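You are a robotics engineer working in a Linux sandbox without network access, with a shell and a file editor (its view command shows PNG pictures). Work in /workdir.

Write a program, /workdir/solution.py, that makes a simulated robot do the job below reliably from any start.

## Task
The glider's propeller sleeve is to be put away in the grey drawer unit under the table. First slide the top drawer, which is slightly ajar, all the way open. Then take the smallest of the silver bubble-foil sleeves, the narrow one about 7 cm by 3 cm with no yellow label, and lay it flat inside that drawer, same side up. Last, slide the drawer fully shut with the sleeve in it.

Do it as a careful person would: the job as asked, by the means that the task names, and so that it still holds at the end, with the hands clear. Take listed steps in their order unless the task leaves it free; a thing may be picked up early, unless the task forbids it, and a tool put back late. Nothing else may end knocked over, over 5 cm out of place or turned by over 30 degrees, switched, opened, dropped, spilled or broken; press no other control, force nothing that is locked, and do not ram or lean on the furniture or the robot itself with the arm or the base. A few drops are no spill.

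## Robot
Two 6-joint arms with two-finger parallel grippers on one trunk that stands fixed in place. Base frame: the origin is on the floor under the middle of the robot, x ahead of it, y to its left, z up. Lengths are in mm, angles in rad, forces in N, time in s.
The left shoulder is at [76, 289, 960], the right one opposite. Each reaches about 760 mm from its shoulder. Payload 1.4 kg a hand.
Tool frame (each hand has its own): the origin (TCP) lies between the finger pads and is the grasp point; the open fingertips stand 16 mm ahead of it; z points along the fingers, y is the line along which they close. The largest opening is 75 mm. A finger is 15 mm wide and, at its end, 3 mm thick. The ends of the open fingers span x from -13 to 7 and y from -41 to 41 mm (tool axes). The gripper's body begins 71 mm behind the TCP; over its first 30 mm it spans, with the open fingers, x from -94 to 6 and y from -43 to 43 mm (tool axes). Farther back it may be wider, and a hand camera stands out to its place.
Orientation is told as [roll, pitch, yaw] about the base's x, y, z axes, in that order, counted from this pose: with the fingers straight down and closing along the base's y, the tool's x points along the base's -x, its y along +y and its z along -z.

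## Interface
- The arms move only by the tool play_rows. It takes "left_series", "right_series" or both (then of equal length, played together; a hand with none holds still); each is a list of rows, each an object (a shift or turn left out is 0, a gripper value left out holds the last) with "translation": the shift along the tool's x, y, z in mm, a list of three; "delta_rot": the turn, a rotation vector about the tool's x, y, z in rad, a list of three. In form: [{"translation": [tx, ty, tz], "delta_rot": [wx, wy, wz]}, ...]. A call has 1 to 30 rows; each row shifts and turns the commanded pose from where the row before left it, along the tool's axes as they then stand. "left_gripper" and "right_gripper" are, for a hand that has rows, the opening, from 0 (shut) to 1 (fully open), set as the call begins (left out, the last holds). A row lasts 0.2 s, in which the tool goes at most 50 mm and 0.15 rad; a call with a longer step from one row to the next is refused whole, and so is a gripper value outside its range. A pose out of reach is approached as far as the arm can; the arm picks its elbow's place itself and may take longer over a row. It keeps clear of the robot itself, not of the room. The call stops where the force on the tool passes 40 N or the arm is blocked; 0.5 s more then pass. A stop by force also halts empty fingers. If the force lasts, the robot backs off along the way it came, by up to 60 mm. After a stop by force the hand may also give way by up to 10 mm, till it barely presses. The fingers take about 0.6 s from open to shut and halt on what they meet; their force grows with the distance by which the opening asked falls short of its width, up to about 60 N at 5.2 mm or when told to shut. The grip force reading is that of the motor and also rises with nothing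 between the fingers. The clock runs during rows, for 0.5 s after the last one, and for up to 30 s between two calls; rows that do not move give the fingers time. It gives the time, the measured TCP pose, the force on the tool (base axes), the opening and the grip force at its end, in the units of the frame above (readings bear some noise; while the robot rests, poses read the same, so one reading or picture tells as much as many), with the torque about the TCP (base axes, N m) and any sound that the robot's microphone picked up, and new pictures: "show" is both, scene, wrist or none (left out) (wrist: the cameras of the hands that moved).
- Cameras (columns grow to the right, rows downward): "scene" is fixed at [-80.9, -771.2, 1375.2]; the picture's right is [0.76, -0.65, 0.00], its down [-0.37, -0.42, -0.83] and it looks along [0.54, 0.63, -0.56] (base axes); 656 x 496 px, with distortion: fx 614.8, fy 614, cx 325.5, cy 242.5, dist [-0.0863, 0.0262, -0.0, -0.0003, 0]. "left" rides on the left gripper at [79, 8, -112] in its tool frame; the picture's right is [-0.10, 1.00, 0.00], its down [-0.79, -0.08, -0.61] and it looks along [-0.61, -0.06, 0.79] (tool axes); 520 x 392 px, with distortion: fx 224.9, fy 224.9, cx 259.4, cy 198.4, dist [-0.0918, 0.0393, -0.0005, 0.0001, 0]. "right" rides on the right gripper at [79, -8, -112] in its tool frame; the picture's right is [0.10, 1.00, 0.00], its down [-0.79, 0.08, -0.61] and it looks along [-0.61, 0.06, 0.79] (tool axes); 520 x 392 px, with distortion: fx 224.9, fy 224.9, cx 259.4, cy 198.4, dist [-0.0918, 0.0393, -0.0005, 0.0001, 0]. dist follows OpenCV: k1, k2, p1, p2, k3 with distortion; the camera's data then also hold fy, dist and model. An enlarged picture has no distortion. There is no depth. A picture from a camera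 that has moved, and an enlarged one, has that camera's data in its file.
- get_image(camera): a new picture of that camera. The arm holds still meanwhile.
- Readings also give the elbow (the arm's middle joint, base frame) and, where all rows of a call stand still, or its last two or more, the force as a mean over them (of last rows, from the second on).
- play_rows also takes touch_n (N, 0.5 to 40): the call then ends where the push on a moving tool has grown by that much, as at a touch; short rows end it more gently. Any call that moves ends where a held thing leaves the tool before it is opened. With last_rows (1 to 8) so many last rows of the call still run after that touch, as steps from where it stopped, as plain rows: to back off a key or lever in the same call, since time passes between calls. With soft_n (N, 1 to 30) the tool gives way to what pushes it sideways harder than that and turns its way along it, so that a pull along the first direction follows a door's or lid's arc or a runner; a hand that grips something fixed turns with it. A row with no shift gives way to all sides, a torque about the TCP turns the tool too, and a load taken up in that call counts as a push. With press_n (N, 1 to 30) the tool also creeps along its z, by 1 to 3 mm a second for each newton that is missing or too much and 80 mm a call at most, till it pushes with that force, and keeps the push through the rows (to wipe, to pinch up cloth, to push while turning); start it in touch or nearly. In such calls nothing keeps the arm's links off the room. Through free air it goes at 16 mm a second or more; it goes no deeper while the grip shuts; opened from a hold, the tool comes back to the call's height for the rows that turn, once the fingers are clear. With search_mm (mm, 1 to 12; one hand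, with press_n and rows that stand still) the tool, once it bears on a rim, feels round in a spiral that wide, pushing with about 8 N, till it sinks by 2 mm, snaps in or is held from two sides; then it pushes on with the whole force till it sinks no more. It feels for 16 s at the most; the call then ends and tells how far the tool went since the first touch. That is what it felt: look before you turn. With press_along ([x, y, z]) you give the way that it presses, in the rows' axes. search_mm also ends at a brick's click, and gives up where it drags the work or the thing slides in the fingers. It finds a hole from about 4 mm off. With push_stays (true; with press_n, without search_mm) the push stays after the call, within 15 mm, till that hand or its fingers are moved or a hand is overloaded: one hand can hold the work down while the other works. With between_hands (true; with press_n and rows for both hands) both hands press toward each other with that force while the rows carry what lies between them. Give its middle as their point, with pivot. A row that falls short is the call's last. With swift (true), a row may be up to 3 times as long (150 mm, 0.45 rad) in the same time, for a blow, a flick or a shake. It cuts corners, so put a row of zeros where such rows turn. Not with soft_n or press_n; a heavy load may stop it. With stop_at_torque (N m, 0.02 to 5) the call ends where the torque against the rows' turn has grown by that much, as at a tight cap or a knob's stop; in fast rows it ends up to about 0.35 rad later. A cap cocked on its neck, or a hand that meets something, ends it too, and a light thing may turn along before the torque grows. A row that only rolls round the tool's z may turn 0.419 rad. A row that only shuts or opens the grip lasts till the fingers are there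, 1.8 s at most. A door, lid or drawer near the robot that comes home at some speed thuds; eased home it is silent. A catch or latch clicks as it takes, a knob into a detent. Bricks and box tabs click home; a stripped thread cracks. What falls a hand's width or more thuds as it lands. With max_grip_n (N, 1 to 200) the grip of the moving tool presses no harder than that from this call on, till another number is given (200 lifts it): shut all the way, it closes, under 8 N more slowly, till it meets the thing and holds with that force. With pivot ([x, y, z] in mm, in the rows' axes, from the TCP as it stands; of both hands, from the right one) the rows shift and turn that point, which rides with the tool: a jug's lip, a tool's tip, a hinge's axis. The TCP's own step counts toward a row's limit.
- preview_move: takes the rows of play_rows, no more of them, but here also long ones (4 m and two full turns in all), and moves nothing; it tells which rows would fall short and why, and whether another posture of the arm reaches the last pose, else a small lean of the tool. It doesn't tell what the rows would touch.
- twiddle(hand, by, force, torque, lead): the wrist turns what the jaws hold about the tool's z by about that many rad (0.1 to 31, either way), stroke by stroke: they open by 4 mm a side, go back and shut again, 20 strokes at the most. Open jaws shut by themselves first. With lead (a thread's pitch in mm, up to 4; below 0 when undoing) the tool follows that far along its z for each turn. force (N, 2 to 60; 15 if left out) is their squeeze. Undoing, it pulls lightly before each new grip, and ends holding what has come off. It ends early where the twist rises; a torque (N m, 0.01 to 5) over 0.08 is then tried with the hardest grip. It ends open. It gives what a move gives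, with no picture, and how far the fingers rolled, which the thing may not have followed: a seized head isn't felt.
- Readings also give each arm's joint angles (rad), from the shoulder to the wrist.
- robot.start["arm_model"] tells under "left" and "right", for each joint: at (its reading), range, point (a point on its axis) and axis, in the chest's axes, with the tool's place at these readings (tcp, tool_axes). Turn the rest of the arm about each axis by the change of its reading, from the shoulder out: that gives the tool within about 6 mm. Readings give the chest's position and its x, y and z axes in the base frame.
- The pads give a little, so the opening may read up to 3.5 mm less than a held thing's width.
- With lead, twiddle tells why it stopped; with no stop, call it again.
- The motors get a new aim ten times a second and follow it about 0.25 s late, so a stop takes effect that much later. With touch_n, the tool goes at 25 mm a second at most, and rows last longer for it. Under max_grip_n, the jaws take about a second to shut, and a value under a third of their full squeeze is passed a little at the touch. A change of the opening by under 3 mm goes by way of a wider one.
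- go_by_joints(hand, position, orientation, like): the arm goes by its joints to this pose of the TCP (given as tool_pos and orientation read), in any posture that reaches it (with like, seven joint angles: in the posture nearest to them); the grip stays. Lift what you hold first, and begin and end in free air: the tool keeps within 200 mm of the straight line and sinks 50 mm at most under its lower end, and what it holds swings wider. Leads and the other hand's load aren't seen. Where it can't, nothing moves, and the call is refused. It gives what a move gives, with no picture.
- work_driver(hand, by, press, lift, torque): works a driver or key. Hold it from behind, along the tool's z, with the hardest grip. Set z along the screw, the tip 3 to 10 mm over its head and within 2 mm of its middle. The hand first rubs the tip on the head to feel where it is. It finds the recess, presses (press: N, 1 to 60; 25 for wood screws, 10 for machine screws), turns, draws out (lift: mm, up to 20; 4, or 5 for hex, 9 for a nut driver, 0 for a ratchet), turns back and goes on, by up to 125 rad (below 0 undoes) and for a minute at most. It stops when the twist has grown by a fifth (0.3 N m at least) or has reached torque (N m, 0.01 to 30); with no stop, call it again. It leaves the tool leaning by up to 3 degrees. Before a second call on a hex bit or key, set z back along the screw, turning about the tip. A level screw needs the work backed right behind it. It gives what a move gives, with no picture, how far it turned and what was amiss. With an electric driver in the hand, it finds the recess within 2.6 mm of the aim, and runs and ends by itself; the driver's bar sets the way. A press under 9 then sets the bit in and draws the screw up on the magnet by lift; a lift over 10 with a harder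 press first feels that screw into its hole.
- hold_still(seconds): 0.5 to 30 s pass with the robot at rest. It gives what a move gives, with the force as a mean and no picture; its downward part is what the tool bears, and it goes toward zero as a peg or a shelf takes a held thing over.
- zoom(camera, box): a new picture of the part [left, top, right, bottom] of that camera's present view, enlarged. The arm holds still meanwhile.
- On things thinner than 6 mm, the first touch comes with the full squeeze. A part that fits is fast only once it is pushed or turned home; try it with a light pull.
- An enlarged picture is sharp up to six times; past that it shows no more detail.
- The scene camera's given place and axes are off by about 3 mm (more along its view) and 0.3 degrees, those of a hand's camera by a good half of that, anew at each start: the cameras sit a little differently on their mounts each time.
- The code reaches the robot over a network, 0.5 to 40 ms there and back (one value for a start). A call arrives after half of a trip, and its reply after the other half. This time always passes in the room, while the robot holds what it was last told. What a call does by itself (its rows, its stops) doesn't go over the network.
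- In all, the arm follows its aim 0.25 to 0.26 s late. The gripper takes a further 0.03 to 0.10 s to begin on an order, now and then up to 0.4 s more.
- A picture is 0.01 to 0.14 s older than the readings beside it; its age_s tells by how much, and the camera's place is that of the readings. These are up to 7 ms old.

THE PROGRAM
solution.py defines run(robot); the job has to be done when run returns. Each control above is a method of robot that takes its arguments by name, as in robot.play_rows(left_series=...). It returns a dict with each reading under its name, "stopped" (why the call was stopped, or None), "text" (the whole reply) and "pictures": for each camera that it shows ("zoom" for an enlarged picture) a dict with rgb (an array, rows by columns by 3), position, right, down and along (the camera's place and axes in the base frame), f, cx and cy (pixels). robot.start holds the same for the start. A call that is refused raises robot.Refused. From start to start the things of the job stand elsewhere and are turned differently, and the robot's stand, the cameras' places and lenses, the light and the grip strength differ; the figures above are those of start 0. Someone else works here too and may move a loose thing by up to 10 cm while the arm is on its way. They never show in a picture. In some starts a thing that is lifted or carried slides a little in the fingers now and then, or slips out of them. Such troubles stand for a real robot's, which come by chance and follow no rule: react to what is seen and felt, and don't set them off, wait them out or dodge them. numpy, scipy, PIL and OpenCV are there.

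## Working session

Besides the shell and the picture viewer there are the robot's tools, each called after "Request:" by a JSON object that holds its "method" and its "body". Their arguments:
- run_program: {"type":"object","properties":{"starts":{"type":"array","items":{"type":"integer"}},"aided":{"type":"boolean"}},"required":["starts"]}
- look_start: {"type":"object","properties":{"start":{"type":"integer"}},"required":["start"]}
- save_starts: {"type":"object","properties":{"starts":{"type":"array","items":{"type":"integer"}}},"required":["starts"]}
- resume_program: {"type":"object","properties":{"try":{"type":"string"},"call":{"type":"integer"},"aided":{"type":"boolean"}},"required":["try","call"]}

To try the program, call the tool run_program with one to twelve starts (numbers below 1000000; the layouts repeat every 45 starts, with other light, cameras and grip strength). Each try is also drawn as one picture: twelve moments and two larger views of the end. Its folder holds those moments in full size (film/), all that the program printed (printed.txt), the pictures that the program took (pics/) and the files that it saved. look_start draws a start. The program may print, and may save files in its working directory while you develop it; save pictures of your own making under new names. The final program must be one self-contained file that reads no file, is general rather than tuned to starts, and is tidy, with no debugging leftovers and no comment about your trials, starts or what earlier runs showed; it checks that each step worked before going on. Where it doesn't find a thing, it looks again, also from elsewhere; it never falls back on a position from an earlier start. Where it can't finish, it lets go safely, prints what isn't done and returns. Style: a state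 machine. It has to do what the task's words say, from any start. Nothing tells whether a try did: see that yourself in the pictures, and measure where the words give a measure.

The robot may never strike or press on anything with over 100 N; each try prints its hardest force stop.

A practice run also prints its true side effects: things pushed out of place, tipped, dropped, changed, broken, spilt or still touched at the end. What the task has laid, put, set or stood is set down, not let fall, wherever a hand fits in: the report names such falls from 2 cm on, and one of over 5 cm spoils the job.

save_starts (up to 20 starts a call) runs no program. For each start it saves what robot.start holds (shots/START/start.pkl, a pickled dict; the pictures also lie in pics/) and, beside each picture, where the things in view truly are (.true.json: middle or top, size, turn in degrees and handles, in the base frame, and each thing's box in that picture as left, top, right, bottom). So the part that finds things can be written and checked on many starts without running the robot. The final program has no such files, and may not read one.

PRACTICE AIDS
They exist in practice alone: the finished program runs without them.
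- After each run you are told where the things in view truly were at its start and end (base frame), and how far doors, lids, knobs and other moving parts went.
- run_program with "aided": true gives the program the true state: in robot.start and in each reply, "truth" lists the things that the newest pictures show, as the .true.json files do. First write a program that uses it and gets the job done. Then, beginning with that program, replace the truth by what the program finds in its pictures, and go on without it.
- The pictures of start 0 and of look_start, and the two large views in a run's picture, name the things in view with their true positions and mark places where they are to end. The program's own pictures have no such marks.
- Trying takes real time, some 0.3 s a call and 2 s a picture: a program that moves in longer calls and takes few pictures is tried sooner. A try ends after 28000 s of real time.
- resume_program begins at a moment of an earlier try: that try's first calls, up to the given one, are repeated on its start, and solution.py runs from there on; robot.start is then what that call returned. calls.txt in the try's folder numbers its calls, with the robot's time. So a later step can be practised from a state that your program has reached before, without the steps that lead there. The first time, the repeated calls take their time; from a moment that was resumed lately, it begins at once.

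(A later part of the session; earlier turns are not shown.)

View /tmp/a.png

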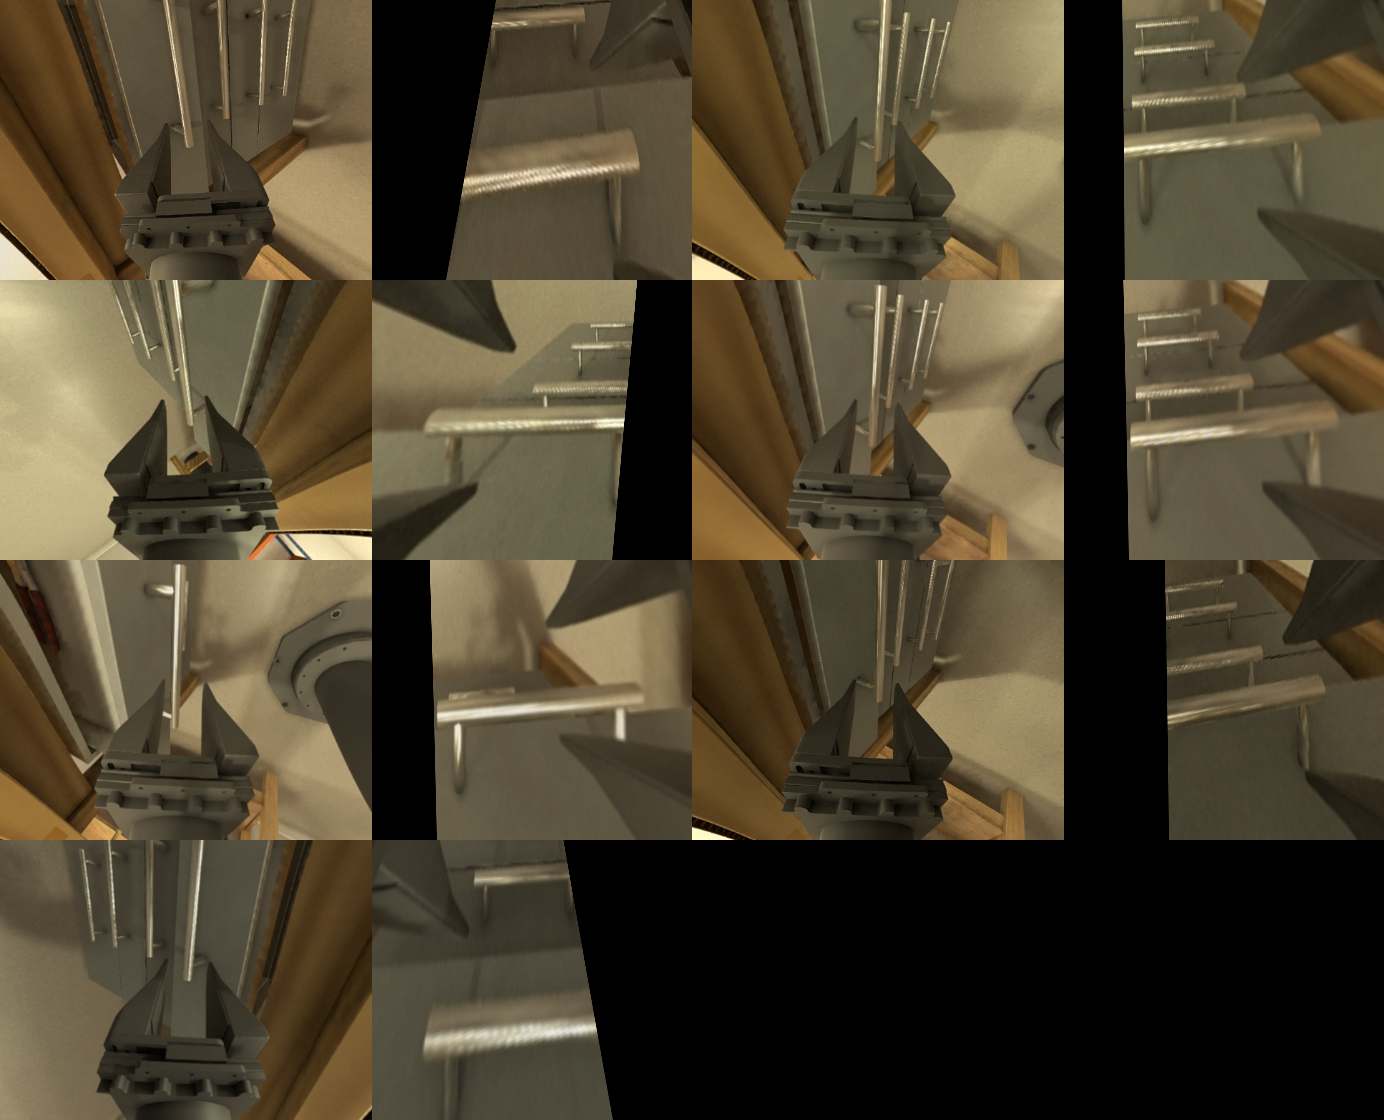

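```bash
cd /workdir/dev; ls -la; cat mk.sh; cat p_model.py p_motion.py
```

```text
total 168
drwxr-xr-x 2 agent agent  4096 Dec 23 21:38 .
drwxr-xr-x 7 agent agent  4096 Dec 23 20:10 ..
-rw-r--r-- 1 agent agent  3154 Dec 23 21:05 aid.py
-rw-r--r-- 1 agent agent  2123 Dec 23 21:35 dbg.py
-rw-r--r-- 1 agent agent  1976 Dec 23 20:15 e1.py
-rw-r--r-- 1 agent agent  2367 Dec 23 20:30 e2.py
-rw-r--r-- 1 agent agent  2333 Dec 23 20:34 e3.py
-rw-r--r-- 1 agent agent  2272 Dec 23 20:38 e4.py
-rw-r--r-- 1 agent agent   399 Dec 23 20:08 geo1.py
-rw-r--r-- 1 agent agent  1013 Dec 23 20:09 geo2.py
-rw-r--r-- 1 agent agent   698 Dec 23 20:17 geo3.py
-rw-r--r-- 1 agent agent   485 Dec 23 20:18 geo4.py
-rw-r--r-- 1 agent agent   678 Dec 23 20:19 geo5.py
-rw-r--r-- 1 agent agent   499 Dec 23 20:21 geo6.py
-rw-r--r-- 1 agent agent  1547 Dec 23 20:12 k0.py
-rw-r--r-- 1 agent agent  1868 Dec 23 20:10 kin.py
-rw-r--r-- 1 agent agent  1518 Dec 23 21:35 lib.py
-rwxr-xr-x 1 agent agent   180 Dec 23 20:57 mk.sh
-rw-r--r-- 1 agent agent   654 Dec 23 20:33 mont.py
-rw-r--r-- 1 agent agent  2287 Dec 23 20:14 mot.py
-rw-r--r-- 1 agent agent  5081 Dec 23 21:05 p_main.py
-rw-r--r-- 1 agent agent  9798 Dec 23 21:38 p_model.py
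-rw-r--r-- 1 agent agent  6611 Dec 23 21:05 p_motion.py
-rw-r--r-- 1 agent agent  7272 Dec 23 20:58 p_plan.py
-rw-r--r-- 1 agent agent 10313 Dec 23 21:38 p_vision.py
-rw-r--r-- 1 agent agent   486 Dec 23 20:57 t_carry.py
-rw-r--r-- 1 agent agent   447 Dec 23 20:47 t_desk.py
-rw-r--r-- 1 agent agent  1175 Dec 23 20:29 t_feas.py
-rw-r--r-- 1 agent agent   428 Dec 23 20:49 t_lay.py
-rw-r--r-- 1 agent agent  1096 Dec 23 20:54 t_plan.py
-rw-r--r-- 1 agent agent  1368 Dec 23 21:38 t_sl.py
-rw-r--r-- 1 agent agent  2728 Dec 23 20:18 util.py
-rw-r--r-- 1 agent agent   849 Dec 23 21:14 x1.py
-rw-r--r-- 1 agent agent   946 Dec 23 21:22 x2.py
-rw-r--r-- 1 agent agent   169 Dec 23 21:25 x3.py
#!/bin/sh
cd /workdir/dev; cat p_model.py p_motion.py p_vision.py p_plan.py p_main.py "$@" > ../solution.py; python3 -c "import ast;ast.parse(open('/workdir/solution.py').read())"
"""Put the propeller sleeve away in the top drawer under the table.

A state machine: find the table and the drawer, open the drawer, pick the sleeve up (turning it
or bringing it nearer first where no grasp reaches it), lay it in the drawer, shut the drawer.
Lengths are in mm and angles in rad.
"""
import itertools
from collections import Counter, namedtuple

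import cv2
import numpy as np
from scipy.spatial.transform import Rotation

HANDS = ("left", "right")
UP = np.array([0.0, 0.0, 1.0])

# The furniture, in the desk frame: the origin is on the floor under the middle of the handle of
# the shut top drawer, x points into the drawer unit, y to the left, z up.
TABLE_Z = 800.0
TABLE_FRONT, TABLE_LEFT = -32.0, 420.0
HANDLE_Z, HANDLE_HALF = 601.0, 98.0
LOWER_HANDLES_Z = (488.0, 375.0, 262.0)
PANEL_X, PANEL_Z, PANEL_HALF = (31.0, 50.0), (547.0, 657.0), 275.0
WALL_Y, WALL_TOP = 237.0, 635.0
FLOOR_Z, FLOOR_X, FLOOR_HALF = 578.0, (66.0, 524.0), 230.0
TRAVEL = 445.0
SLEEVE_LENGTH, SLEEVE_WIDTH, SLEEVE_HEIGHT = 73.0, 24.0, 9.0

# The robot.
UPPER_ARM, FOREARM, ELBOW_BEND, WRIST_LINK = 264.0, 252.2, 0.2401, 73.7
TOOL_LENGTH, TOOL_OFFSET, TIP = 166.3, 44.2, 16.0
JOINT_MIN = np.array([-2.58, -1.536, 0.035, -1.536, 0.035, -2.059])
JOINT_MAX = np.array([2.58, 2.059, 3.054, 1.536, 3.107, 2.059])
FULL_OPENING = 75.0
STAND = [((-80, -430, 798), (170, 430, 860)), ((-80, -80, 0), (80, 80, 800)),
         ((-260, -45, 860), (10, 45, 1700))]
FINGERS_DOWN = np.diag([-1.0, 1.0, -1.0])
PARKED = np.array([0.0, -0.95, 2.3, 1.4, 1.57, 0.0])
STAND_OFF, LIFT = 70.0, 42.0
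CELL, RIM = 1.5, 28

Stroke = namedtuple("Stroke", "score kind hand p R back opening end last")
Sighting = namedtuple("Sighting", "score centre axis eye")
Grasp = namedtuple("Grasp", "score hand p R heading pitch skew off")


class Trouble(Exception):
    """A step could not be done."""


# ------------------------------------------------------------------------------------ geometry

def unit(v):
    v = np.asarray(v, float)
    return v / np.linalg.norm(v, axis=-1, keepdims=True)


def dot(a, b):
    return (a * b).sum(-1)


def level(angle):
    """The level unit vector with this heading."""
    angle = np.asarray(angle, float)
    return np.stack([np.cos(angle), np.sin(angle), np.zeros_like(angle)], -1)


def wrap(angle, period=2 * np.pi):
    return (angle + period / 2) % period - period / 2


def turn(axis, angle):
    return Rotation.from_rotvec(np.asarray(axis) * np.asarray(angle)[..., None]).as_matrix()


def attitude(heading, pitch, roll=0.0):
    """Tool axes: fingers pointing along heading, pitch below level; at roll 0 the jaws close level."""
    heading, pitch, roll = np.broadcast_arrays(heading, pitch, roll)
    z = np.cos(pitch)[..., None] * level(heading) - np.sin(pitch)[..., None] * UP
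    y = level(heading + np.pi / 2)
    x = np.cross(y, z)
    c, s = np.cos(roll)[..., None], np.sin(roll)[..., None]
    return np.stack([c * x + s * y, c * y - s * x, z], -1)


def grid(*axes):
    """All combinations of the values, one flat array for each axis."""
    return [a.ravel() for a in np.meshgrid(*axes, indexing="ij")]


def degrees(first, last, step):
    return np.radians(np.arange(first, last + 1e-6, step))


def arm_root(hand):
    return np.array([60.0, 300.0 if hand == "left" else -300.0, 960.0])


def inverse(hand, p, R):
    """Joint angles (in the right arm's signs) and the reach to spare, for tool poses."""
    x, z = R[..., 0], R[..., 2]
    wrist = p - TOOL_OFFSET * x - TOOL_LENGTH * z - arm_root(hand)
    q1 = np.arctan2(wrist[..., 1], wrist[..., 0])
    out, side = level(q1), level(q1 + np.pi / 2)
    lean = wrap(np.arctan2(dot(z, out), z[..., 2]) - 2.6) + 2.6
    link = np.sin(lean)[..., None] * out + np.cos(lean)[..., None] * UP
    r = dot(wrist, out) - 20 - WRIST_LINK * np.sin(lean)
    h = wrist[..., 2] - WRIST_LINK * np.cos(lean)
    span = np.hypot(r, h)
    bend = np.arccos(np.clip((span ** 2 - UPPER_ARM ** 2 - FOREARM ** 2) / (2 * UPPER_ARM * FOREARM), -1, 1))
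    q2 = np.arctan2(r, h) - np.arctan2(FOREARM * np.sin(bend), UPPER_ARM + FOREARM * np.cos(bend))
    q3 = bend + ELBOW_BEND
    q5 = np.pi / 2 + np.arcsin(np.clip(dot(z, side), -1, 1))
    back = np.cross(side, link)
    q6 = np.arctan2(dot(np.cross(back, x), z), dot(back, x))
    return np.stack([q1, q2, q3, lean - q2 - q3, q5, q6], -1), UPPER_ARM + FOREARM - span


def forward(hand, q):
    """Tool pose and the spheres (centres, radii) that cover the arm's links, for joint angles."""
    q1, q2, q3, q4, q5, q6 = np.moveaxis(np.asarray(q, float), -1, 0)
    out, side = level(q1), level(q1 + np.pi / 2)

    def along(lean):
        return np.sin(lean)[..., None] * out + np.cos(lean)[..., None] * UP

    shoulder = arm_root(hand) + 20 * out
    elbow = shoulder + UPPER_ARM * along(q2)
    knuckle = elbow + 60 * along(q2 + q3 - np.pi / 2)
    wrist = elbow + FOREARM * along(q2 + q3 - ELBOW_BEND)
    link = along(q2 + q3 + q4)
    pivot = wrist + WRIST_LINK * link
    back = np.cross(side, link)
    z = np.sin(q5)[..., None] * link - np.cos(q5)[..., None] * side
    x = np.cos(q6)[..., None] * back + np.sin(q6)[..., None] * np.cross(z, back)
    R = np.stack([x, np.cross(z, x), z], -1)
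    spheres = [(shoulder + t * (elbow - shoulder), 36) for t in (0.2, 0.35, 0.5, 0.65, 0.8)]
    spheres += [(knuckle + t * (wrist - knuckle), 32) for t in (0.2, 0.35, 0.5, 0.65, 0.8)]
    spheres += [(elbow, 48), (knuckle, 45), (wrist, 40), (wrist + 35 * link, 38), (pivot - 55 * back, 36)]
    centres = np.stack([c for c, _ in spheres], -2)
    return pivot + TOOL_LENGTH * z + TOOL_OFFSET * x, R, centres, np.array([r for _, r in spheres], float)


def hand_spheres(opening):
    """Spheres (x, y, z, radius in tool axes) that cover the fingers, and the rest of the hand."""
    fingers, body = [], []
    for s in (-1, 1):
        for z, thick, xs in ((16, 3, (-6, 7)), (-8, 6, (-22, 7)), (-33, 14, (-42, -18, 7))):
            fingers += [(x, s * (opening / 2 + thick), z, 0) for x in xs]
        body += [(x, s * (opening / 2 + 22), z, 0) for z, x in
                 ((-52, -62), (-52, -28), (-52, 8), (-60, -94), (-74, -94), (-74, -44), (-74, 8))]
        body += [(x, s * 43, z, 0) for x in (-94, -44, 9) for z in (-75, -93)]
    body += [(-94, 0, -62, 0), (-80, 0, -105, 20), (9, 0, -80, 0)]
    body += [(-44, 0, z, 30) for z in (-110, -135, -160, -180)]
    body += [(x, 0, -128, 7) for x in (0, 18, 36, 54, 72)] + [(91, 0, -127, 19)]
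    return np.array(fingers, float), np.array(body, float)


def box_gap(points, boxes):
    """Signed distance from each point to the nearest of the boxes (low corner, high corner)."""
    gap = np.full(points.shape[:-1], 1e4)
    for low, high in boxes:
        d = np.maximum(np.subtract(low, points), np.subtract(points, high))
        outside = np.maximum(d, 0)
        gap = np.minimum(gap, np.sqrt(dot(outside, outside)) + np.minimum(d.max(-1), 0))
    return gap


def parked_box(hand):
    """The space that the other arm takes up while it is parked."""
    y = -arm_root(hand)[1]
    return (-200, y - 62, 960), (240, y + 62, 1300)


class Desk:
    """Where the table with its drawer unit stands, and what an arm has to keep clear of."""

    def __init__(self, origin, yaw):
        self.origin, self.yaw = np.array([origin[0], origin[1], 0.0]), yaw
        self.axes = turn(UP, yaw)
        self.inward = self.axes[:, 0]
        self.clutter = []

    def to_base(self, local):
        return np.asarray(local, float) @ self.axes.T + self.origin

    def to_local(self, point):
        return (np.asarray(point, float) - self.origin) @ self.axes

    def fixed_boxes(self):
        return [((TABLE_FRONT, -2500, TABLE_Z - 40), (1200, TABLE_LEFT, TABLE_Z)),
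                ((-5, -2500, 680), (1200, 395, TABLE_Z - 40)),
                ((-10, 315, 0), (70, 395, 760)),
                ((PANEL_X[0], -290, 0), (600, 290, 545)),
                ((PANEL_X[1], -290, 0), (600, 290, 680)),
                ((-7, -HANDLE_HALF, 250), (31, HANDLE_HALF, 495)),
                ((-2000, 700, 0), (1200, 1400, 1000))] + self.clutter

    @staticmethod
    def drawer_boxes():
        """The top drawer, shut: panel, box front, two walls, floor with what lies on it, handle."""
        return [((PANEL_X[0], -PANEL_HALF, PANEL_Z[0]), (PANEL_X[1], PANEL_HALF, PANEL_Z[1])),
                ((PANEL_X[1], -WALL_Y, 560), (FLOOR_X[0], WALL_Y, WALL_TOP)),
                ((PANEL_X[1], FLOOR_HALF, 560), (FLOOR_X[1], WALL_Y + 7, WALL_TOP)),
                ((PANEL_X[1], -WALL_Y - 7, 560), (FLOOR_X[1], -FLOOR_HALF, WALL_TOP)),
                ((PANEL_X[1], -WALL_Y, 555), (FLOOR_X[1], WALL_Y, FLOOR_Z)),
                ((-6, -HANDLE_HALF, HANDLE_Z - 6), (6, HANDLE_HALF, HANDLE_Z + 6))]

    def clearance(self, hand, q, opening, slid, fingers=True):
        """The least distance between the arm at q and the room, with the drawer slid out so far."""
        p, R, centres, radii = forward(hand, q)
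        tips, body = hand_spheres(opening)
        spheres = np.vstack([tips, body]) if fingers else body
        points = np.concatenate([centres, p[..., None, :] + spheres[:, :3] @ np.swapaxes(R, -1, -2)], -2)
        radii = np.concatenate([radii, spheres[:, 3]])
        local = self.to_local(points)
        shift = np.asarray(slid, float)[..., None, None] * np.array([1.0, 0, 0])
        gap = np.minimum(box_gap(local, self.fixed_boxes()), box_gap(local + shift, self.drawer_boxes()))
        gap = np.minimum(gap, box_gap(points, STAND + [parked_box(hand)]))
        own = np.linalg.norm(points[..., -7:, None, :] - centres[..., None, :11, :], axis=-1) - radii[:11]
        return np.minimum((gap - radii).min(-1), (own.min(-1) - radii[-7:]).min(-1))


def joint_margin(q):
    return np.minimum(q - JOINT_MIN, JOINT_MAX - q).min(-1)


# -------------------------------------------------------------------------------------- motion

def line(start, goal, step):
    """Evenly spaced joint angles from start to goal, both included."""
    return np.linspace(start, goal, int(np.ceil(np.abs(goal - start).max() / step)) + 2)


def find_route(start, goal, clearance, rng):
    """Joint-space waypoints from start to goal that keep clear: two trees grow toward each other."""
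    ends = np.array([start, goal])
    at_ends = clearance(ends)

    def free(a, b, margin):
        path = line(a, b, 0.03)
        away = np.abs(path[:, None] - ends).max(-1)
        need = np.minimum(margin, (at_ends - 3 + 40 * away).min(-1))
        return bool((clearance(path) >= need).all())

    for margin in (30, 20, 12):
        if free(start, goal, margin):
            return [start, goal]
        trees = [[(start, None)], [(goal, None)]]
        for step in range(500):
            grown, other = trees[step % 2], trees[1 - step % 2]
            aim = start + rng.random() * (goal - start) + rng.normal(size=6) * 0.55
            aim = np.clip(aim, JOINT_MIN + 0.1, JOINT_MAX - 0.1)
            aim[2] = max(aim[2], ELBOW_BEND + 0.4)
            near = min(grown, key=lambda node: np.linalg.norm(node[0] - aim))
            new = near[0] + (aim - near[0]) * min(1, 0.5 / np.linalg.norm(aim - near[0]))
            if not free(near[0], new, margin):
                continue
            grown.append((new, near))
            meet = min(other, key=lambda node: np.linalg.norm(node[0] - new))
            if not free(new, meet[0], margin):
                continue
            halves = [[], []]
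            for half, node in zip(halves, (grown[-1], meet)):
                while node:
                    half.append(node[0])
                    node = node[1]
            path = halves[step % 2][::-1] + halves[1 - step % 2]
            path = [q for a, b in zip(path, path[1:]) for q in line(a, b, 0.25)[:-1]] + [goal]
            route, here = [start], 0
            while here < len(path) - 1:
                here = next(k for k in range(len(path) - 1, here, -1)
                            if k == here + 1 or free(path[here], path[k], margin))
                route.append(path[here])
            return route
    raise Trouble("no clear way for the arm")


class Arm:
    """One arm: its readings (p, R, width) and the pose it was last told to take (aim_p, aim_R)."""

    def __init__(self, robot, hand):
        self.robot, self.hand = robot, hand
        self.read(robot.start)
        self.aim_p, self.aim_R = self.p, self.R
        self.aim_known = True
        self.opening = self.width

    def read(self, reply):
        self.reply = reply
        self.p = np.array(reply[self.hand + "_tool_pos"], float)
        self.R = Rotation.from_euler("xyz", reply[self.hand + "_orientation"]).as_matrix() @ FINGERS_DOWN
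        self.width = reply[self.hand + "_grip_width"]
        self.force = np.array(reply[self.hand + "_ft_force"], float)

    def joints(self):
        return inverse(self.hand, self.aim_p, self.aim_R)[0]

    def play(self, rows, opening=None, **options):
        """Play the rows; False if the robot stopped or fell short."""
        if opening is not None:
            self.opening = opening
            options[self.hand + "_gripper"] = float(np.clip(opening / FULL_OPENING, 0, 1))
        self.read(self.robot.play_rows(**{self.hand + "_series": rows}, **options))
        return not self.reply["stopped"] and "out of reach" not in self.reply["text"]

    def follow(self, poses, speed=35.0, **options):
        """Go through the poses on straight lines, speed mm a row at most; False if stopped."""
        rows, p, R = [], self.aim_p, self.aim_R
        for goal_p, goal_R in poses:
            twist = Rotation.from_matrix(R.T @ goal_R).as_rotvec()
            count = max(1, int(np.ceil(max(np.linalg.norm(goal_p - p) / speed, np.linalg.norm(twist) / 0.13))))
            for _ in range(count):
                rows.append({"translation": (R.T @ (goal_p - p) / count).tolist(),
                             "delta_rot": (twist / count).tolist()})
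                R = R @ Rotation.from_rotvec(twist / count).as_matrix()
            p, R = goal_p, goal_R
        self.aim_p, self.aim_R = p, R
        for first in range(0, len(rows), 30):
            if not self.play(rows[first:first + 30], **options):
                self.lose_aim()
                return False
        return True

    def lose_aim(self):
        self.aim_p, self.aim_R, self.aim_known = self.p, self.R, False

    def shift(self, by, speed=35.0, **options):
        return self.follow([(self.aim_p + by, self.aim_R)], speed, **options)

    def grip(self, opening, rows=1, **options):
        return self.follow([(self.aim_p, self.aim_R)] * rows, opening=opening, **options)

    def creep(self, way, limit, step):
        """Go on in short steps until the tool no longer follows; False if nothing is met."""
        forces, stalls = [self.force], 0
        for _ in range(int(limit / step)):
            before = self.p
            if not self.shift(step * way):
                return bool(self.reply["stopped"])
            followed = dot(self.p - before, way) / step
            rise = self.force - np.median(forces, axis=0)
            pushed = np.linalg.norm(rise) * (dot(rise, way) < 0)
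            stalls = stalls + 1 if followed < 0.33 else 0
            if stalls * step >= 8 or (pushed > 9 and followed < 0.7 and len(forces) > 1):
                return True
            forces.append(self.force)
        return False

    def restate_aim(self):
        """After a stop, tell the arm the pose it stands in, so that rows count from a known one."""
        if not self.aim_known:
            angles = Rotation.from_matrix(self.aim_R @ FINGERS_DOWN).as_euler("xyz")
            self.read(self.robot.go_by_joints(hand=self.hand, position=self.aim_p.tolist(),
                                              orientation=angles.tolist()))
            self.aim_known = True

    def travel(self, route, opening=None):
        """Follow joint-space waypoints; False if stopped."""
        path = np.vstack([line(a, b, 0.02)[1:] for a, b in zip(route, route[1:])])
        p, R = forward(self.hand, path)[:2]
        poses, last_p, last_q = [], self.aim_p, route[0]
        for k, q in enumerate(path):
            if k == len(path) - 1 or np.linalg.norm(p[k] - last_p) > 28 or np.abs(q - last_q).max() > 0.09:
                poses.append((p[k], R[k]))
                last_p, last_q = p[k], q
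        return self.follow(poses, 48.0, opening=opening)
```

```bash
cd /workdir/dev; cat p_vision.py p_plan.py
```

```text
# -------------------------------------------------------------------------------------- vision

def project(picture, points):
    """Pixel places of base-frame points; nan for those behind the camera or far out of view."""
    ray = np.asarray(points, float) - picture["position"]
    depth = ray @ picture["along"]
    depth = np.where(depth > 5, depth, np.nan)
    x, y = ray @ picture["right"] / depth, ray @ picture["down"] / depth
    r2 = np.where(x * x + y * y < 3, x * x + y * y, np.nan)
    k1, k2, p1, p2, k3 = picture.get("dist", np.zeros(5))
    gain = 1 + r2 * (k1 + r2 * (k2 + r2 * k3))
    u = x * gain + 2 * p1 * x * y + p2 * (r2 + 2 * x * x)
    v = y * gain + 2 * p2 * x * y + p1 * (r2 + 2 * y * y)
    return np.stack([picture["f"] * u + picture["cx"], picture.get("fy", picture["f"]) * v + picture["cy"]], -1)


def sample(picture, points, image=None):
    """The picture's values at a 2-D array of points, and which of the points are in view."""
    image = picture["rgb"].astype(np.float32) if image is None else image
    uv = np.nan_to_num(project(picture, points), nan=-9).astype(np.float32)
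    seen = (uv >= 0).all(-1) & (uv[..., 0] <= image.shape[1] - 1) & (uv[..., 1] <= image.shape[0] - 1)
    if "blind" in picture:
        seen &= cv2.remap(picture["blind"], uv[..., 0], uv[..., 1], cv2.INTER_NEAREST) == 0
    return cv2.remap(image, uv[..., 0], uv[..., 1], cv2.INTER_LINEAR), seen


def plane(xs, ys, z):
    """A map of points on a level plane: x runs down the rows, y along the columns."""
    x, y = np.meshgrid(xs, ys, indexing="ij")
    return np.stack([x, y, np.full_like(x, z, dtype=float)], -1)


def yellowness(rgb):
    return np.maximum(np.minimum(rgb[..., 0], 1.35 * rgb[..., 1]) - rgb[..., 2], 0).astype(np.float32)


def find_corner(picture):
    """The front left corner of the cardboard-covered table top, roughly: (Desk, strength)."""
    yellow = yellowness(picture["rgb"].astype(np.float32))
    yellow = np.clip(yellow / np.percentile(yellow, 90), 0.35, 1)
    xs, ys = np.arange(200, 1300, 8.0), np.arange(-900, 900, 8.0)
    best = (0.0, None)
    for yaw in degrees(-75, 75, 2.5):
        axes = turn(UP, yaw)
        value, seen = sample(picture, plane(xs, ys, TABLE_Z) @ axes.T, yellow)

        def mean(rows, columns):
            """Mean over a rectangle whose place is counted in cells from each cell."""
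            def total(a):
                sums = cv2.integral(np.pad(a.astype(np.float32), 80))
                i, j = np.ogrid[80:80 + len(xs), 80:80 + len(ys)]
                return (sums[i + rows[1], j + columns[1]] - sums[i + rows[0], j + columns[1]]
                        - sums[i + rows[1], j + columns[0]] + sums[i + rows[0], j + columns[0]])
            count = total(seen)
            return np.where(count > 20, total(value * seen) / np.maximum(count, 1), np.nan)

        front = mean((0, 4), (-70, 0)) - mean((-4, 0), (-70, 0))
        left = mean((0, 32), (-4, 0)) - mean((0, 32), (0, 4))
        inside = mean((0, 32), (-60, 0)) - mean((-24, -8), (-60, 0))
        score = np.nan_to_num(np.maximum(front, 0) * np.maximum(left, 0) * np.maximum(inside, 0))
        i, j = np.unravel_index(score.argmax(), score.shape)
        if score[i, j] > best[0]:
            origin = axes @ [xs[i] - 4 - TABLE_FRONT, ys[j] - 4 - TABLE_LEFT, 0]
            best = (score[i, j], Desk(origin, yaw))
    return best[1], best[0]


def edge_points(picture, points):
    """Along each row of points, which runs off the table top: the column where the top ends."""
    rgb, seen = sample(picture, points)
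    bright = cv2.GaussianBlur(np.log(rgb[..., 0] + rgb[..., 1] + 20), (0, 0), 1.2)
    drop = bright[:, :-4] - bright[:, 4:]
    yellow = yellowness(rgb)[:, :-4]
    drop *= (yellow > 0.55 * np.median(yellow[:, :10])) & seen[:, :-4] & seen[:, 4:]
    strong = drop > np.maximum(0.6 * drop.max(1, keepdims=True), 0.08)
    peak = strong & (drop >= np.roll(drop, 1, 1)) & (drop >= np.roll(drop, -1, 1))
    rows = np.flatnonzero(peak.any(1))
    return rows, peak.argmax(1)[rows] + 2.0


def consensus_line(t, s, slopes):
    """The line s = a + b t that the most points lie on: a, b and how many do."""
    if len(t) < 8:
        return 0.0, 0.0, 0
    rest = s - slopes[:, None] * t
    near = np.abs(rest[:, :, None] - rest[:, None, :]) < 2.5
    i, j = np.unravel_index(near.sum(-1).argmax(), rest.shape)
    on = near[i, j]
    b, a = np.polyfit(t[on], s[on], 1) if len(slopes) > 1 else (slopes[0], rest[0, on].mean())
    return a, b, int(on.sum())


def find_desk(picture):
    """The desk frame from the table top's front and left edges, or None."""
    desk, strength = find_corner(picture)
    if strength < 0.004:
        return None
    for reach in (45, 20):
        across = np.arange(-reach, reach + 1.0)
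        along = np.arange(TABLE_LEFT - 900, TABLE_LEFT - 15, 6.0)
        rows, at = edge_points(picture, desk.to_base(plane(TABLE_FRONT - across, along, TABLE_Z).swapaxes(0, 1)))
        shift, slope, front_count = consensus_line(along[rows], reach - at, np.linspace(-0.08, 0.08, 65))
        yaw = desk.yaw - np.arctan(slope)
        desk = Desk(desk.to_base([TABLE_FRONT + shift, 0, 0]) - TABLE_FRONT * level(yaw), yaw)
        along = np.arange(TABLE_FRONT + 10, TABLE_FRONT + 280, 4.0)
        rows, at = edge_points(picture, desk.to_base(plane(along, TABLE_LEFT + across, TABLE_Z)))
        shift, _, left_count = consensus_line(along[rows], at - reach, np.zeros(1))
        desk = Desk(desk.to_base([0, shift, 0]), yaw)
    return desk if front_count >= 35 and left_count >= 15 else None


def hide_arms(picture, arms):
    """Mark the part of a scene picture that the arms cover."""
    blind = np.zeros(picture["rgb"].shape[:2], np.uint8)
    for arm in arms:
        p, R, centres, radii = forward(arm.hand, inverse(arm.hand, arm.p, arm.R)[0])
        spheres = np.vstack(hand_spheres(arm.width))
        centres, radii = np.vstack([centres, p + spheres[:, :3] @ R.T]), np.r_[radii, spheres[:, 3]] + 16
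        sizes = picture["f"] * radii / ((centres - picture["position"]) @ picture["along"])
        for middle, size in zip(project(picture, centres), sizes):
            if np.isfinite(middle).all():
                cv2.circle(blind, middle.round().astype(int).tolist(), int(size), 1, -1)
    return dict(picture, blind=blind)


def hide_hand(picture, arm):
    """Mark the part of a hand camera's picture that its own fingers and gripper cover."""
    blind = np.zeros(picture["rgb"].shape[:2], np.uint8)
    for side in (-1, 1):
        corners = [(x, side * (arm.width / 2 + y), z) for z, xs, ys in ((18, (-7, 8), (-2, 5)), (-58, (-50, 12), (-2, 30)))
                   for x in xs for y in ys]
        outline = project(picture, arm.p + np.array(corners) @ arm.R.T)
        cv2.fillConvexPoly(blind, cv2.convexHull(outline.round().astype(np.int32)), 1)
    blind[int(project(picture, arm.p - 52 * arm.R[:, 2])[1]):] = 1
    return dict(picture, blind=blind)


def patch(desk, low, high, z):
    """A map of base-frame points over a level rectangle of the desk frame and a rim round it."""
    xs, ys = (np.arange(low[k] - RIM * CELL, high[k] + (RIM + 1) * CELL, CELL) for k in (0, 1))
    return desk.to_base(plane(xs, ys, z))


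def blur(values, seen, size):
    """The mean of the seen values round each cell, within about size mm."""
    weight = seen.astype(np.float32)
    return (cv2.GaussianBlur(values * weight, (0, 0), size / CELL)
            / (cv2.GaussianBlur(weight, (0, 0), size / CELL) + 1e-3))


def glitter(rgb, seen):
    """How much the brightness varies within a few millimetres of each cell."""
    light = np.log(rgb.sum(-1) + 30)
    return np.sqrt(np.maximum(blur(light ** 2, seen, 3) - blur(light, seen, 3) ** 2, 0))


def match_sleeve(picture, desk, points, likeness, seen):
    """Where a patch of the sleeve's size stands out most in the likeness map (0 to 1): Sighting."""
    offsets = plane(*[np.arange(-36, 37) * CELL] * 2, 0)[..., :2]
    sight = (points[len(points) // 2, points.shape[1] // 2] - picture["position"]) @ desk.axes
    smear = np.clip(sight[:2] / sight[2] * SLEEVE_HEIGHT / 2, -25, 25)
    weight = seen.astype(np.float32)
    inner = np.pad(np.ones(np.subtract(seen.shape, 2 * RIM), bool), RIM)
    best = None
    for angle in degrees(0, 172.5, 7.5):
        half_axes = turn(UP, angle)[:2, :2] * [SLEEVE_LENGTH / 2, SLEEVE_WIDTH / 2]
        shape = half_axes @ half_axes.T + np.outer(smear, smear)

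        def within(margin):
            return dot(offsets @ np.linalg.inv(shape + margin ** 2 * np.eye(2)), offsets) < 1

        def mean(kernel):
            kernel = (kernel / kernel.sum()).astype(np.float32)
            share = cv2.filter2D(weight, -1, kernel, borderType=cv2.BORDER_CONSTANT)
            total = cv2.filter2D(likeness * weight, -1, kernel, borderType=cv2.BORDER_CONSTANT)
            return total / np.maximum(share, 0.05), share

        inside, share = mean(within(0))
        around, known = mean(within(25) & ~within(10))
        score = (inside - 1.3 * around) * np.clip(share / 0.85, 0, 1) - 0.4 * np.maximum(0.85 - known, 0)
        score[~inner] = -1
        cell = np.unravel_index(score.argmax(), score.shape)
        if best is None or score[cell] > best.score:
            best = Sighting(score[cell], points[cell], desk.yaw + angle, picture["position"])
    return best


def find_on_table(picture, desk, low, high):
    """The sleeve between these corners (desk frame): a small grey, glittering thing on cardboard."""
    low, high = np.maximum(low[:2], [TABLE_FRONT - 15, -900]), np.minimum(high[:2], [900, TABLE_LEFT + 15])
    points = patch(desk, low, high, TABLE_Z + SLEEVE_HEIGHT / 2)
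    rgb, seen = sample(picture, points)
    if seen.sum() < 1500:
        return None
    smooth = cv2.GaussianBlur(rgb, (0, 0), 1.2 / CELL)
    blueness = smooth[..., 2] / (smooth[..., 0] + 1)
    cardboard = np.percentile(blueness[seen], 25)
    grey = np.clip(((blueness - cardboard) / max(1 - cardboard, 0.2) - 0.12) / 0.25, 0, 1)
    light = np.log(rgb.sum(-1) + 30)
    dim = np.median(light[seen & (grey < 0.5)]) - blur(light, seen, 4)
    likeness = grey * np.clip((0.65 - dim) / 0.3, 0, 1) * np.clip(glitter(rgb, seen) / 0.08, 0.3, 1)
    return match_sleeve(picture, desk, points, likeness.astype(np.float32), seen)


# ------------------------------------------------------------------------------------ planning

def room_for(desk, hand, p, R, opening, slid, fingers=False):
    """The arm's clearance at tool poses, counting little reach to spare as little room too."""
    q, slack = inverse(hand, p, np.broadcast_to(R, p.shape + (3,)))
    reached = (slack > 3) & (joint_margin(q) > 0.06)
    room = np.full(reached.shape, -100.0)
    room[reached] = desk.clearance(hand, q[reached], opening, np.broadcast_to(slid, room.shape)[reached], fingers)
    return np.minimum(room, 9 + slack)


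def drawer_holds(kind):
    """Ways to take the shut drawer, in the desk frame: TCP, tool axes, cost; and the opening."""
    if kind == "handle":
        y, pitch, roll, swing = grid([-40, 0, 40], degrees(35, 65, 10), degrees(-90, 90, 180), degrees(-30, 30, 15))
        R = attitude(0.0, pitch, roll) @ turn([0, 1, 0], swing)
        p = np.stack([0 * y, y, 0 * y + HANDLE_Z], -1)
        return p, R, 0.3 * np.abs(y) + 50 * np.abs(swing) + 60 * np.abs(pitch - 1), 36.0
    if kind == "wall":
        x, y, heading, pitch = grid(np.arange(105, 490, 25.0), [-WALL_Y, WALL_Y], [0, np.pi], degrees(60, 120, 10))
        p = np.stack([x, y, 0 * x + WALL_TOP - 12], -1)
        return p, attitude(heading, pitch), 30 + 30 * np.abs(pitch - np.pi / 2), 66.0
    y, heading, pitch, roll = grid([-210, -160, 160, 210], degrees(-30, 30, 15), degrees(25, 65, 10),
                                   degrees(-90, 90, 45))
    R = attitude(heading, pitch, roll)
    p = np.stack([0 * y + PANEL_X[0] - 4, y, 0 * y + HANDLE_Z + 5], -1) - TIP * R[..., 2]
    return p, R, 60 * np.abs(heading) + 30 * np.abs(pitch - 0.6), 0.0


def plan_stroke(desk, slid, goal, kinds, busy_hand):
    """The hold that moves the drawer farthest from slid toward goal (both: how far it is out)."""
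    way = np.sign(goal - slid) if abs(goal - slid) > 1 else np.sign(goal - TRAVEL / 2)
    stations = np.r_[np.arange(slid, goal, 20 * way), goal, goal + 15 * way]
    best = None
    for kind, hand in itertools.product(kinds, HANDS):
        p, R, cost, opening = drawer_holds(kind)
        p, R = desk.to_base(p), desk.axes @ R
        back = -STAND_OFF * (desk.inward + 0 * p if kind == "panel" else R[..., 2])
        if kind == "panel":
            back = 0.5 * back
        start = p - slid * desk.inward
        room = np.minimum(room_for(desk, hand, start, R, opening, slid),
                          room_for(desk, hand, start + back, R, opening, slid))
        for k in np.flatnonzero(room > 12):
            along = p[k] - stations[:, None] * desk.inward
            rooms = np.minimum.accumulate(room_for(desk, hand, along, R[k], opening, stations))
            can_end = (rooms > 12) & (room_for(desk, hand, along + back[k], R[k], opening, stations) > 12)
            last = bool(can_end[-2] and rooms[-1] > 6) and (kind == "panel" or goal > 0)
            ends = np.flatnonzero(can_end & (np.abs(stations - goal) > 50))
            if not last and len(ends) < 3:
                continue
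            end = -2 if last else ends[-1]
            score = (abs(stations[end] - slid) + 100 * last - cost[k] + 3 * min(room[k], rooms[end], 35)
                     + 20 * (hand == busy_hand))
            if best is None or score > best.score:
                best = Stroke(score, kind, hand, start[k], R[k], back[k], opening, stations[end], last)
    if best is None:
        raise Trouble("no hold on the drawer is in reach")
    return best


def resting(point, R):
    """The TCP at which the fingertips stand on the level surface at this point."""
    lowest = np.minimum(-6 * R[..., 2, 0], 7 * R[..., 2, 0])
    return point - TIP * R[..., 2] - lowest[..., None] * UP


def plan_grasp(desk, centre, axis, slid):
    """The best grasp across the sleeve, or None. Jaws that close askew turn it into line."""
    skew, flip, pitch, off = grid(degrees(-48, 48, 6), [0, np.pi], degrees(14, 110, 4), [-16, -8, 0, 8, 16])
    heading = axis + flip + skew
    R = attitude(heading, pitch)
    ahead = 9 * np.cos(pitch)[:, None] * level(heading)
    p = resting(centre - SLEEVE_HEIGHT / 2 * UP + off[:, None] * level(axis) + ahead, R)
    cost = (35 * np.abs(skew) + 50 * skew ** 2 + 0.8 * np.abs(off) + 10 * np.abs(pitch - 1.4)
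            + 50 * np.maximum(0.95 - pitch, 0))
    best = None
    for hand in HANDS:
        room = room_for(desk, hand, p, R, FULL_OPENING, slid)
        clear = room > 11
        room[clear] = np.minimum(room[clear], room_for(desk, hand, p[clear] + LIFT * UP, R[clear], FULL_OPENING, slid))
        score = np.where(room > 11, 1.5 * np.minimum(room, 28) - cost, -np.inf)
        k = score.argmax()
        if np.isfinite(score[k]) and (best is None or score[k] > best.score):
            best = Grasp(score[k], hand, p[k], R[k], heading[k], pitch[k], skew[k], off[k])
    return best


def blend(poses, step=20.0):
    """Points and tool axes along the straight lines through the poses."""
    points, axes = [], []
    for (p0, R0), (p1, R1) in zip(poses, poses[1:]):
        twist = Rotation.from_matrix(R0.T @ R1).as_rotvec()
        t = np.linspace(0, 1, 2 + int(max(np.linalg.norm(p1 - p0) / step, np.linalg.norm(twist) / 0.1)))[:, None]
        points.append(p0 + t * (p1 - p0))
        axes.append(R0 @ Rotation.from_rotvec(t * twist).as_matrix())
    return np.vstack(points), np.vstack(axes)


def is_clear(desk, hand, poses):
    return room_for(desk, hand, *blend(poses), 25, TRAVEL, fingers=True).min() > 11


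def plan_carry(desk, grasp, spots):
    """Poses that take the held sleeve low across the table and down onto one of the free spots."""
    lifted = (grasp.p + LIFT * UP, grasp.R)
    here = desk.to_local(lifted[0])
    leads = [[lifted]]
    if here[2] > TABLE_Z:
        y, swing, pitch = grid(np.clip(here[1], -150, [150, 200]), degrees(-75, 75, 15), degrees(14, 110, 8))
        p = desk.to_base(np.stack([0 * y + min(here[0], TABLE_FRONT + 20), y, 0 * y + here[2]], -1))
        R = attitude(grasp.heading + swing, pitch)
        room = room_for(desk, grasp.hand, p, R, 25, TRAVEL, fingers=True)
        cost = 20 * np.abs(swing) + 20 * np.abs(pitch - grasp.pitch) + 0.2 * y - np.minimum(room, 30)
        leads = ([lifted, (p[i], R[i])] for i in np.argsort(cost) if room[i] > 14)
        leads = list(itertools.islice((lead for lead in leads if is_clear(desk, grasp.hand, lead)), 6))
    k, swing, pitch = grid(np.arange(len(spots)), degrees(-90, 90, 15), degrees(50, 110, 6))
    R = attitude(grasp.heading + swing, pitch)
    p = resting(desk.to_base(spots[k] - [TRAVEL, 0, 0]), R)
    room = np.minimum(*(room_for(desk, grasp.hand, p + rise * UP, R, 50, TRAVEL) for rise in (0, 90)))
    cost = (150 * np.abs(pitch - max(grasp.pitch, 0.87)) + 10 * np.abs(swing) - 2 * np.minimum(room, 35)
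            + 0.05 * np.linalg.norm(p - grasp.p, axis=-1))
    for i in [i for i in np.argsort(cost) if room[i] > 14][:100]:
        for lead, drop in itertools.product(leads, (70, 0)):
            height = max(here[2] - drop - p[i, 2], 50)
            way = lead + [(p[i] + height * UP, R[i]), (p[i] + 45 * UP, R[i])]
            if is_clear(desk, grasp.hand, way):
                return way[1:] + [(p[i], R[i])]
    raise Trouble("no way into the drawer for the sleeve")
```

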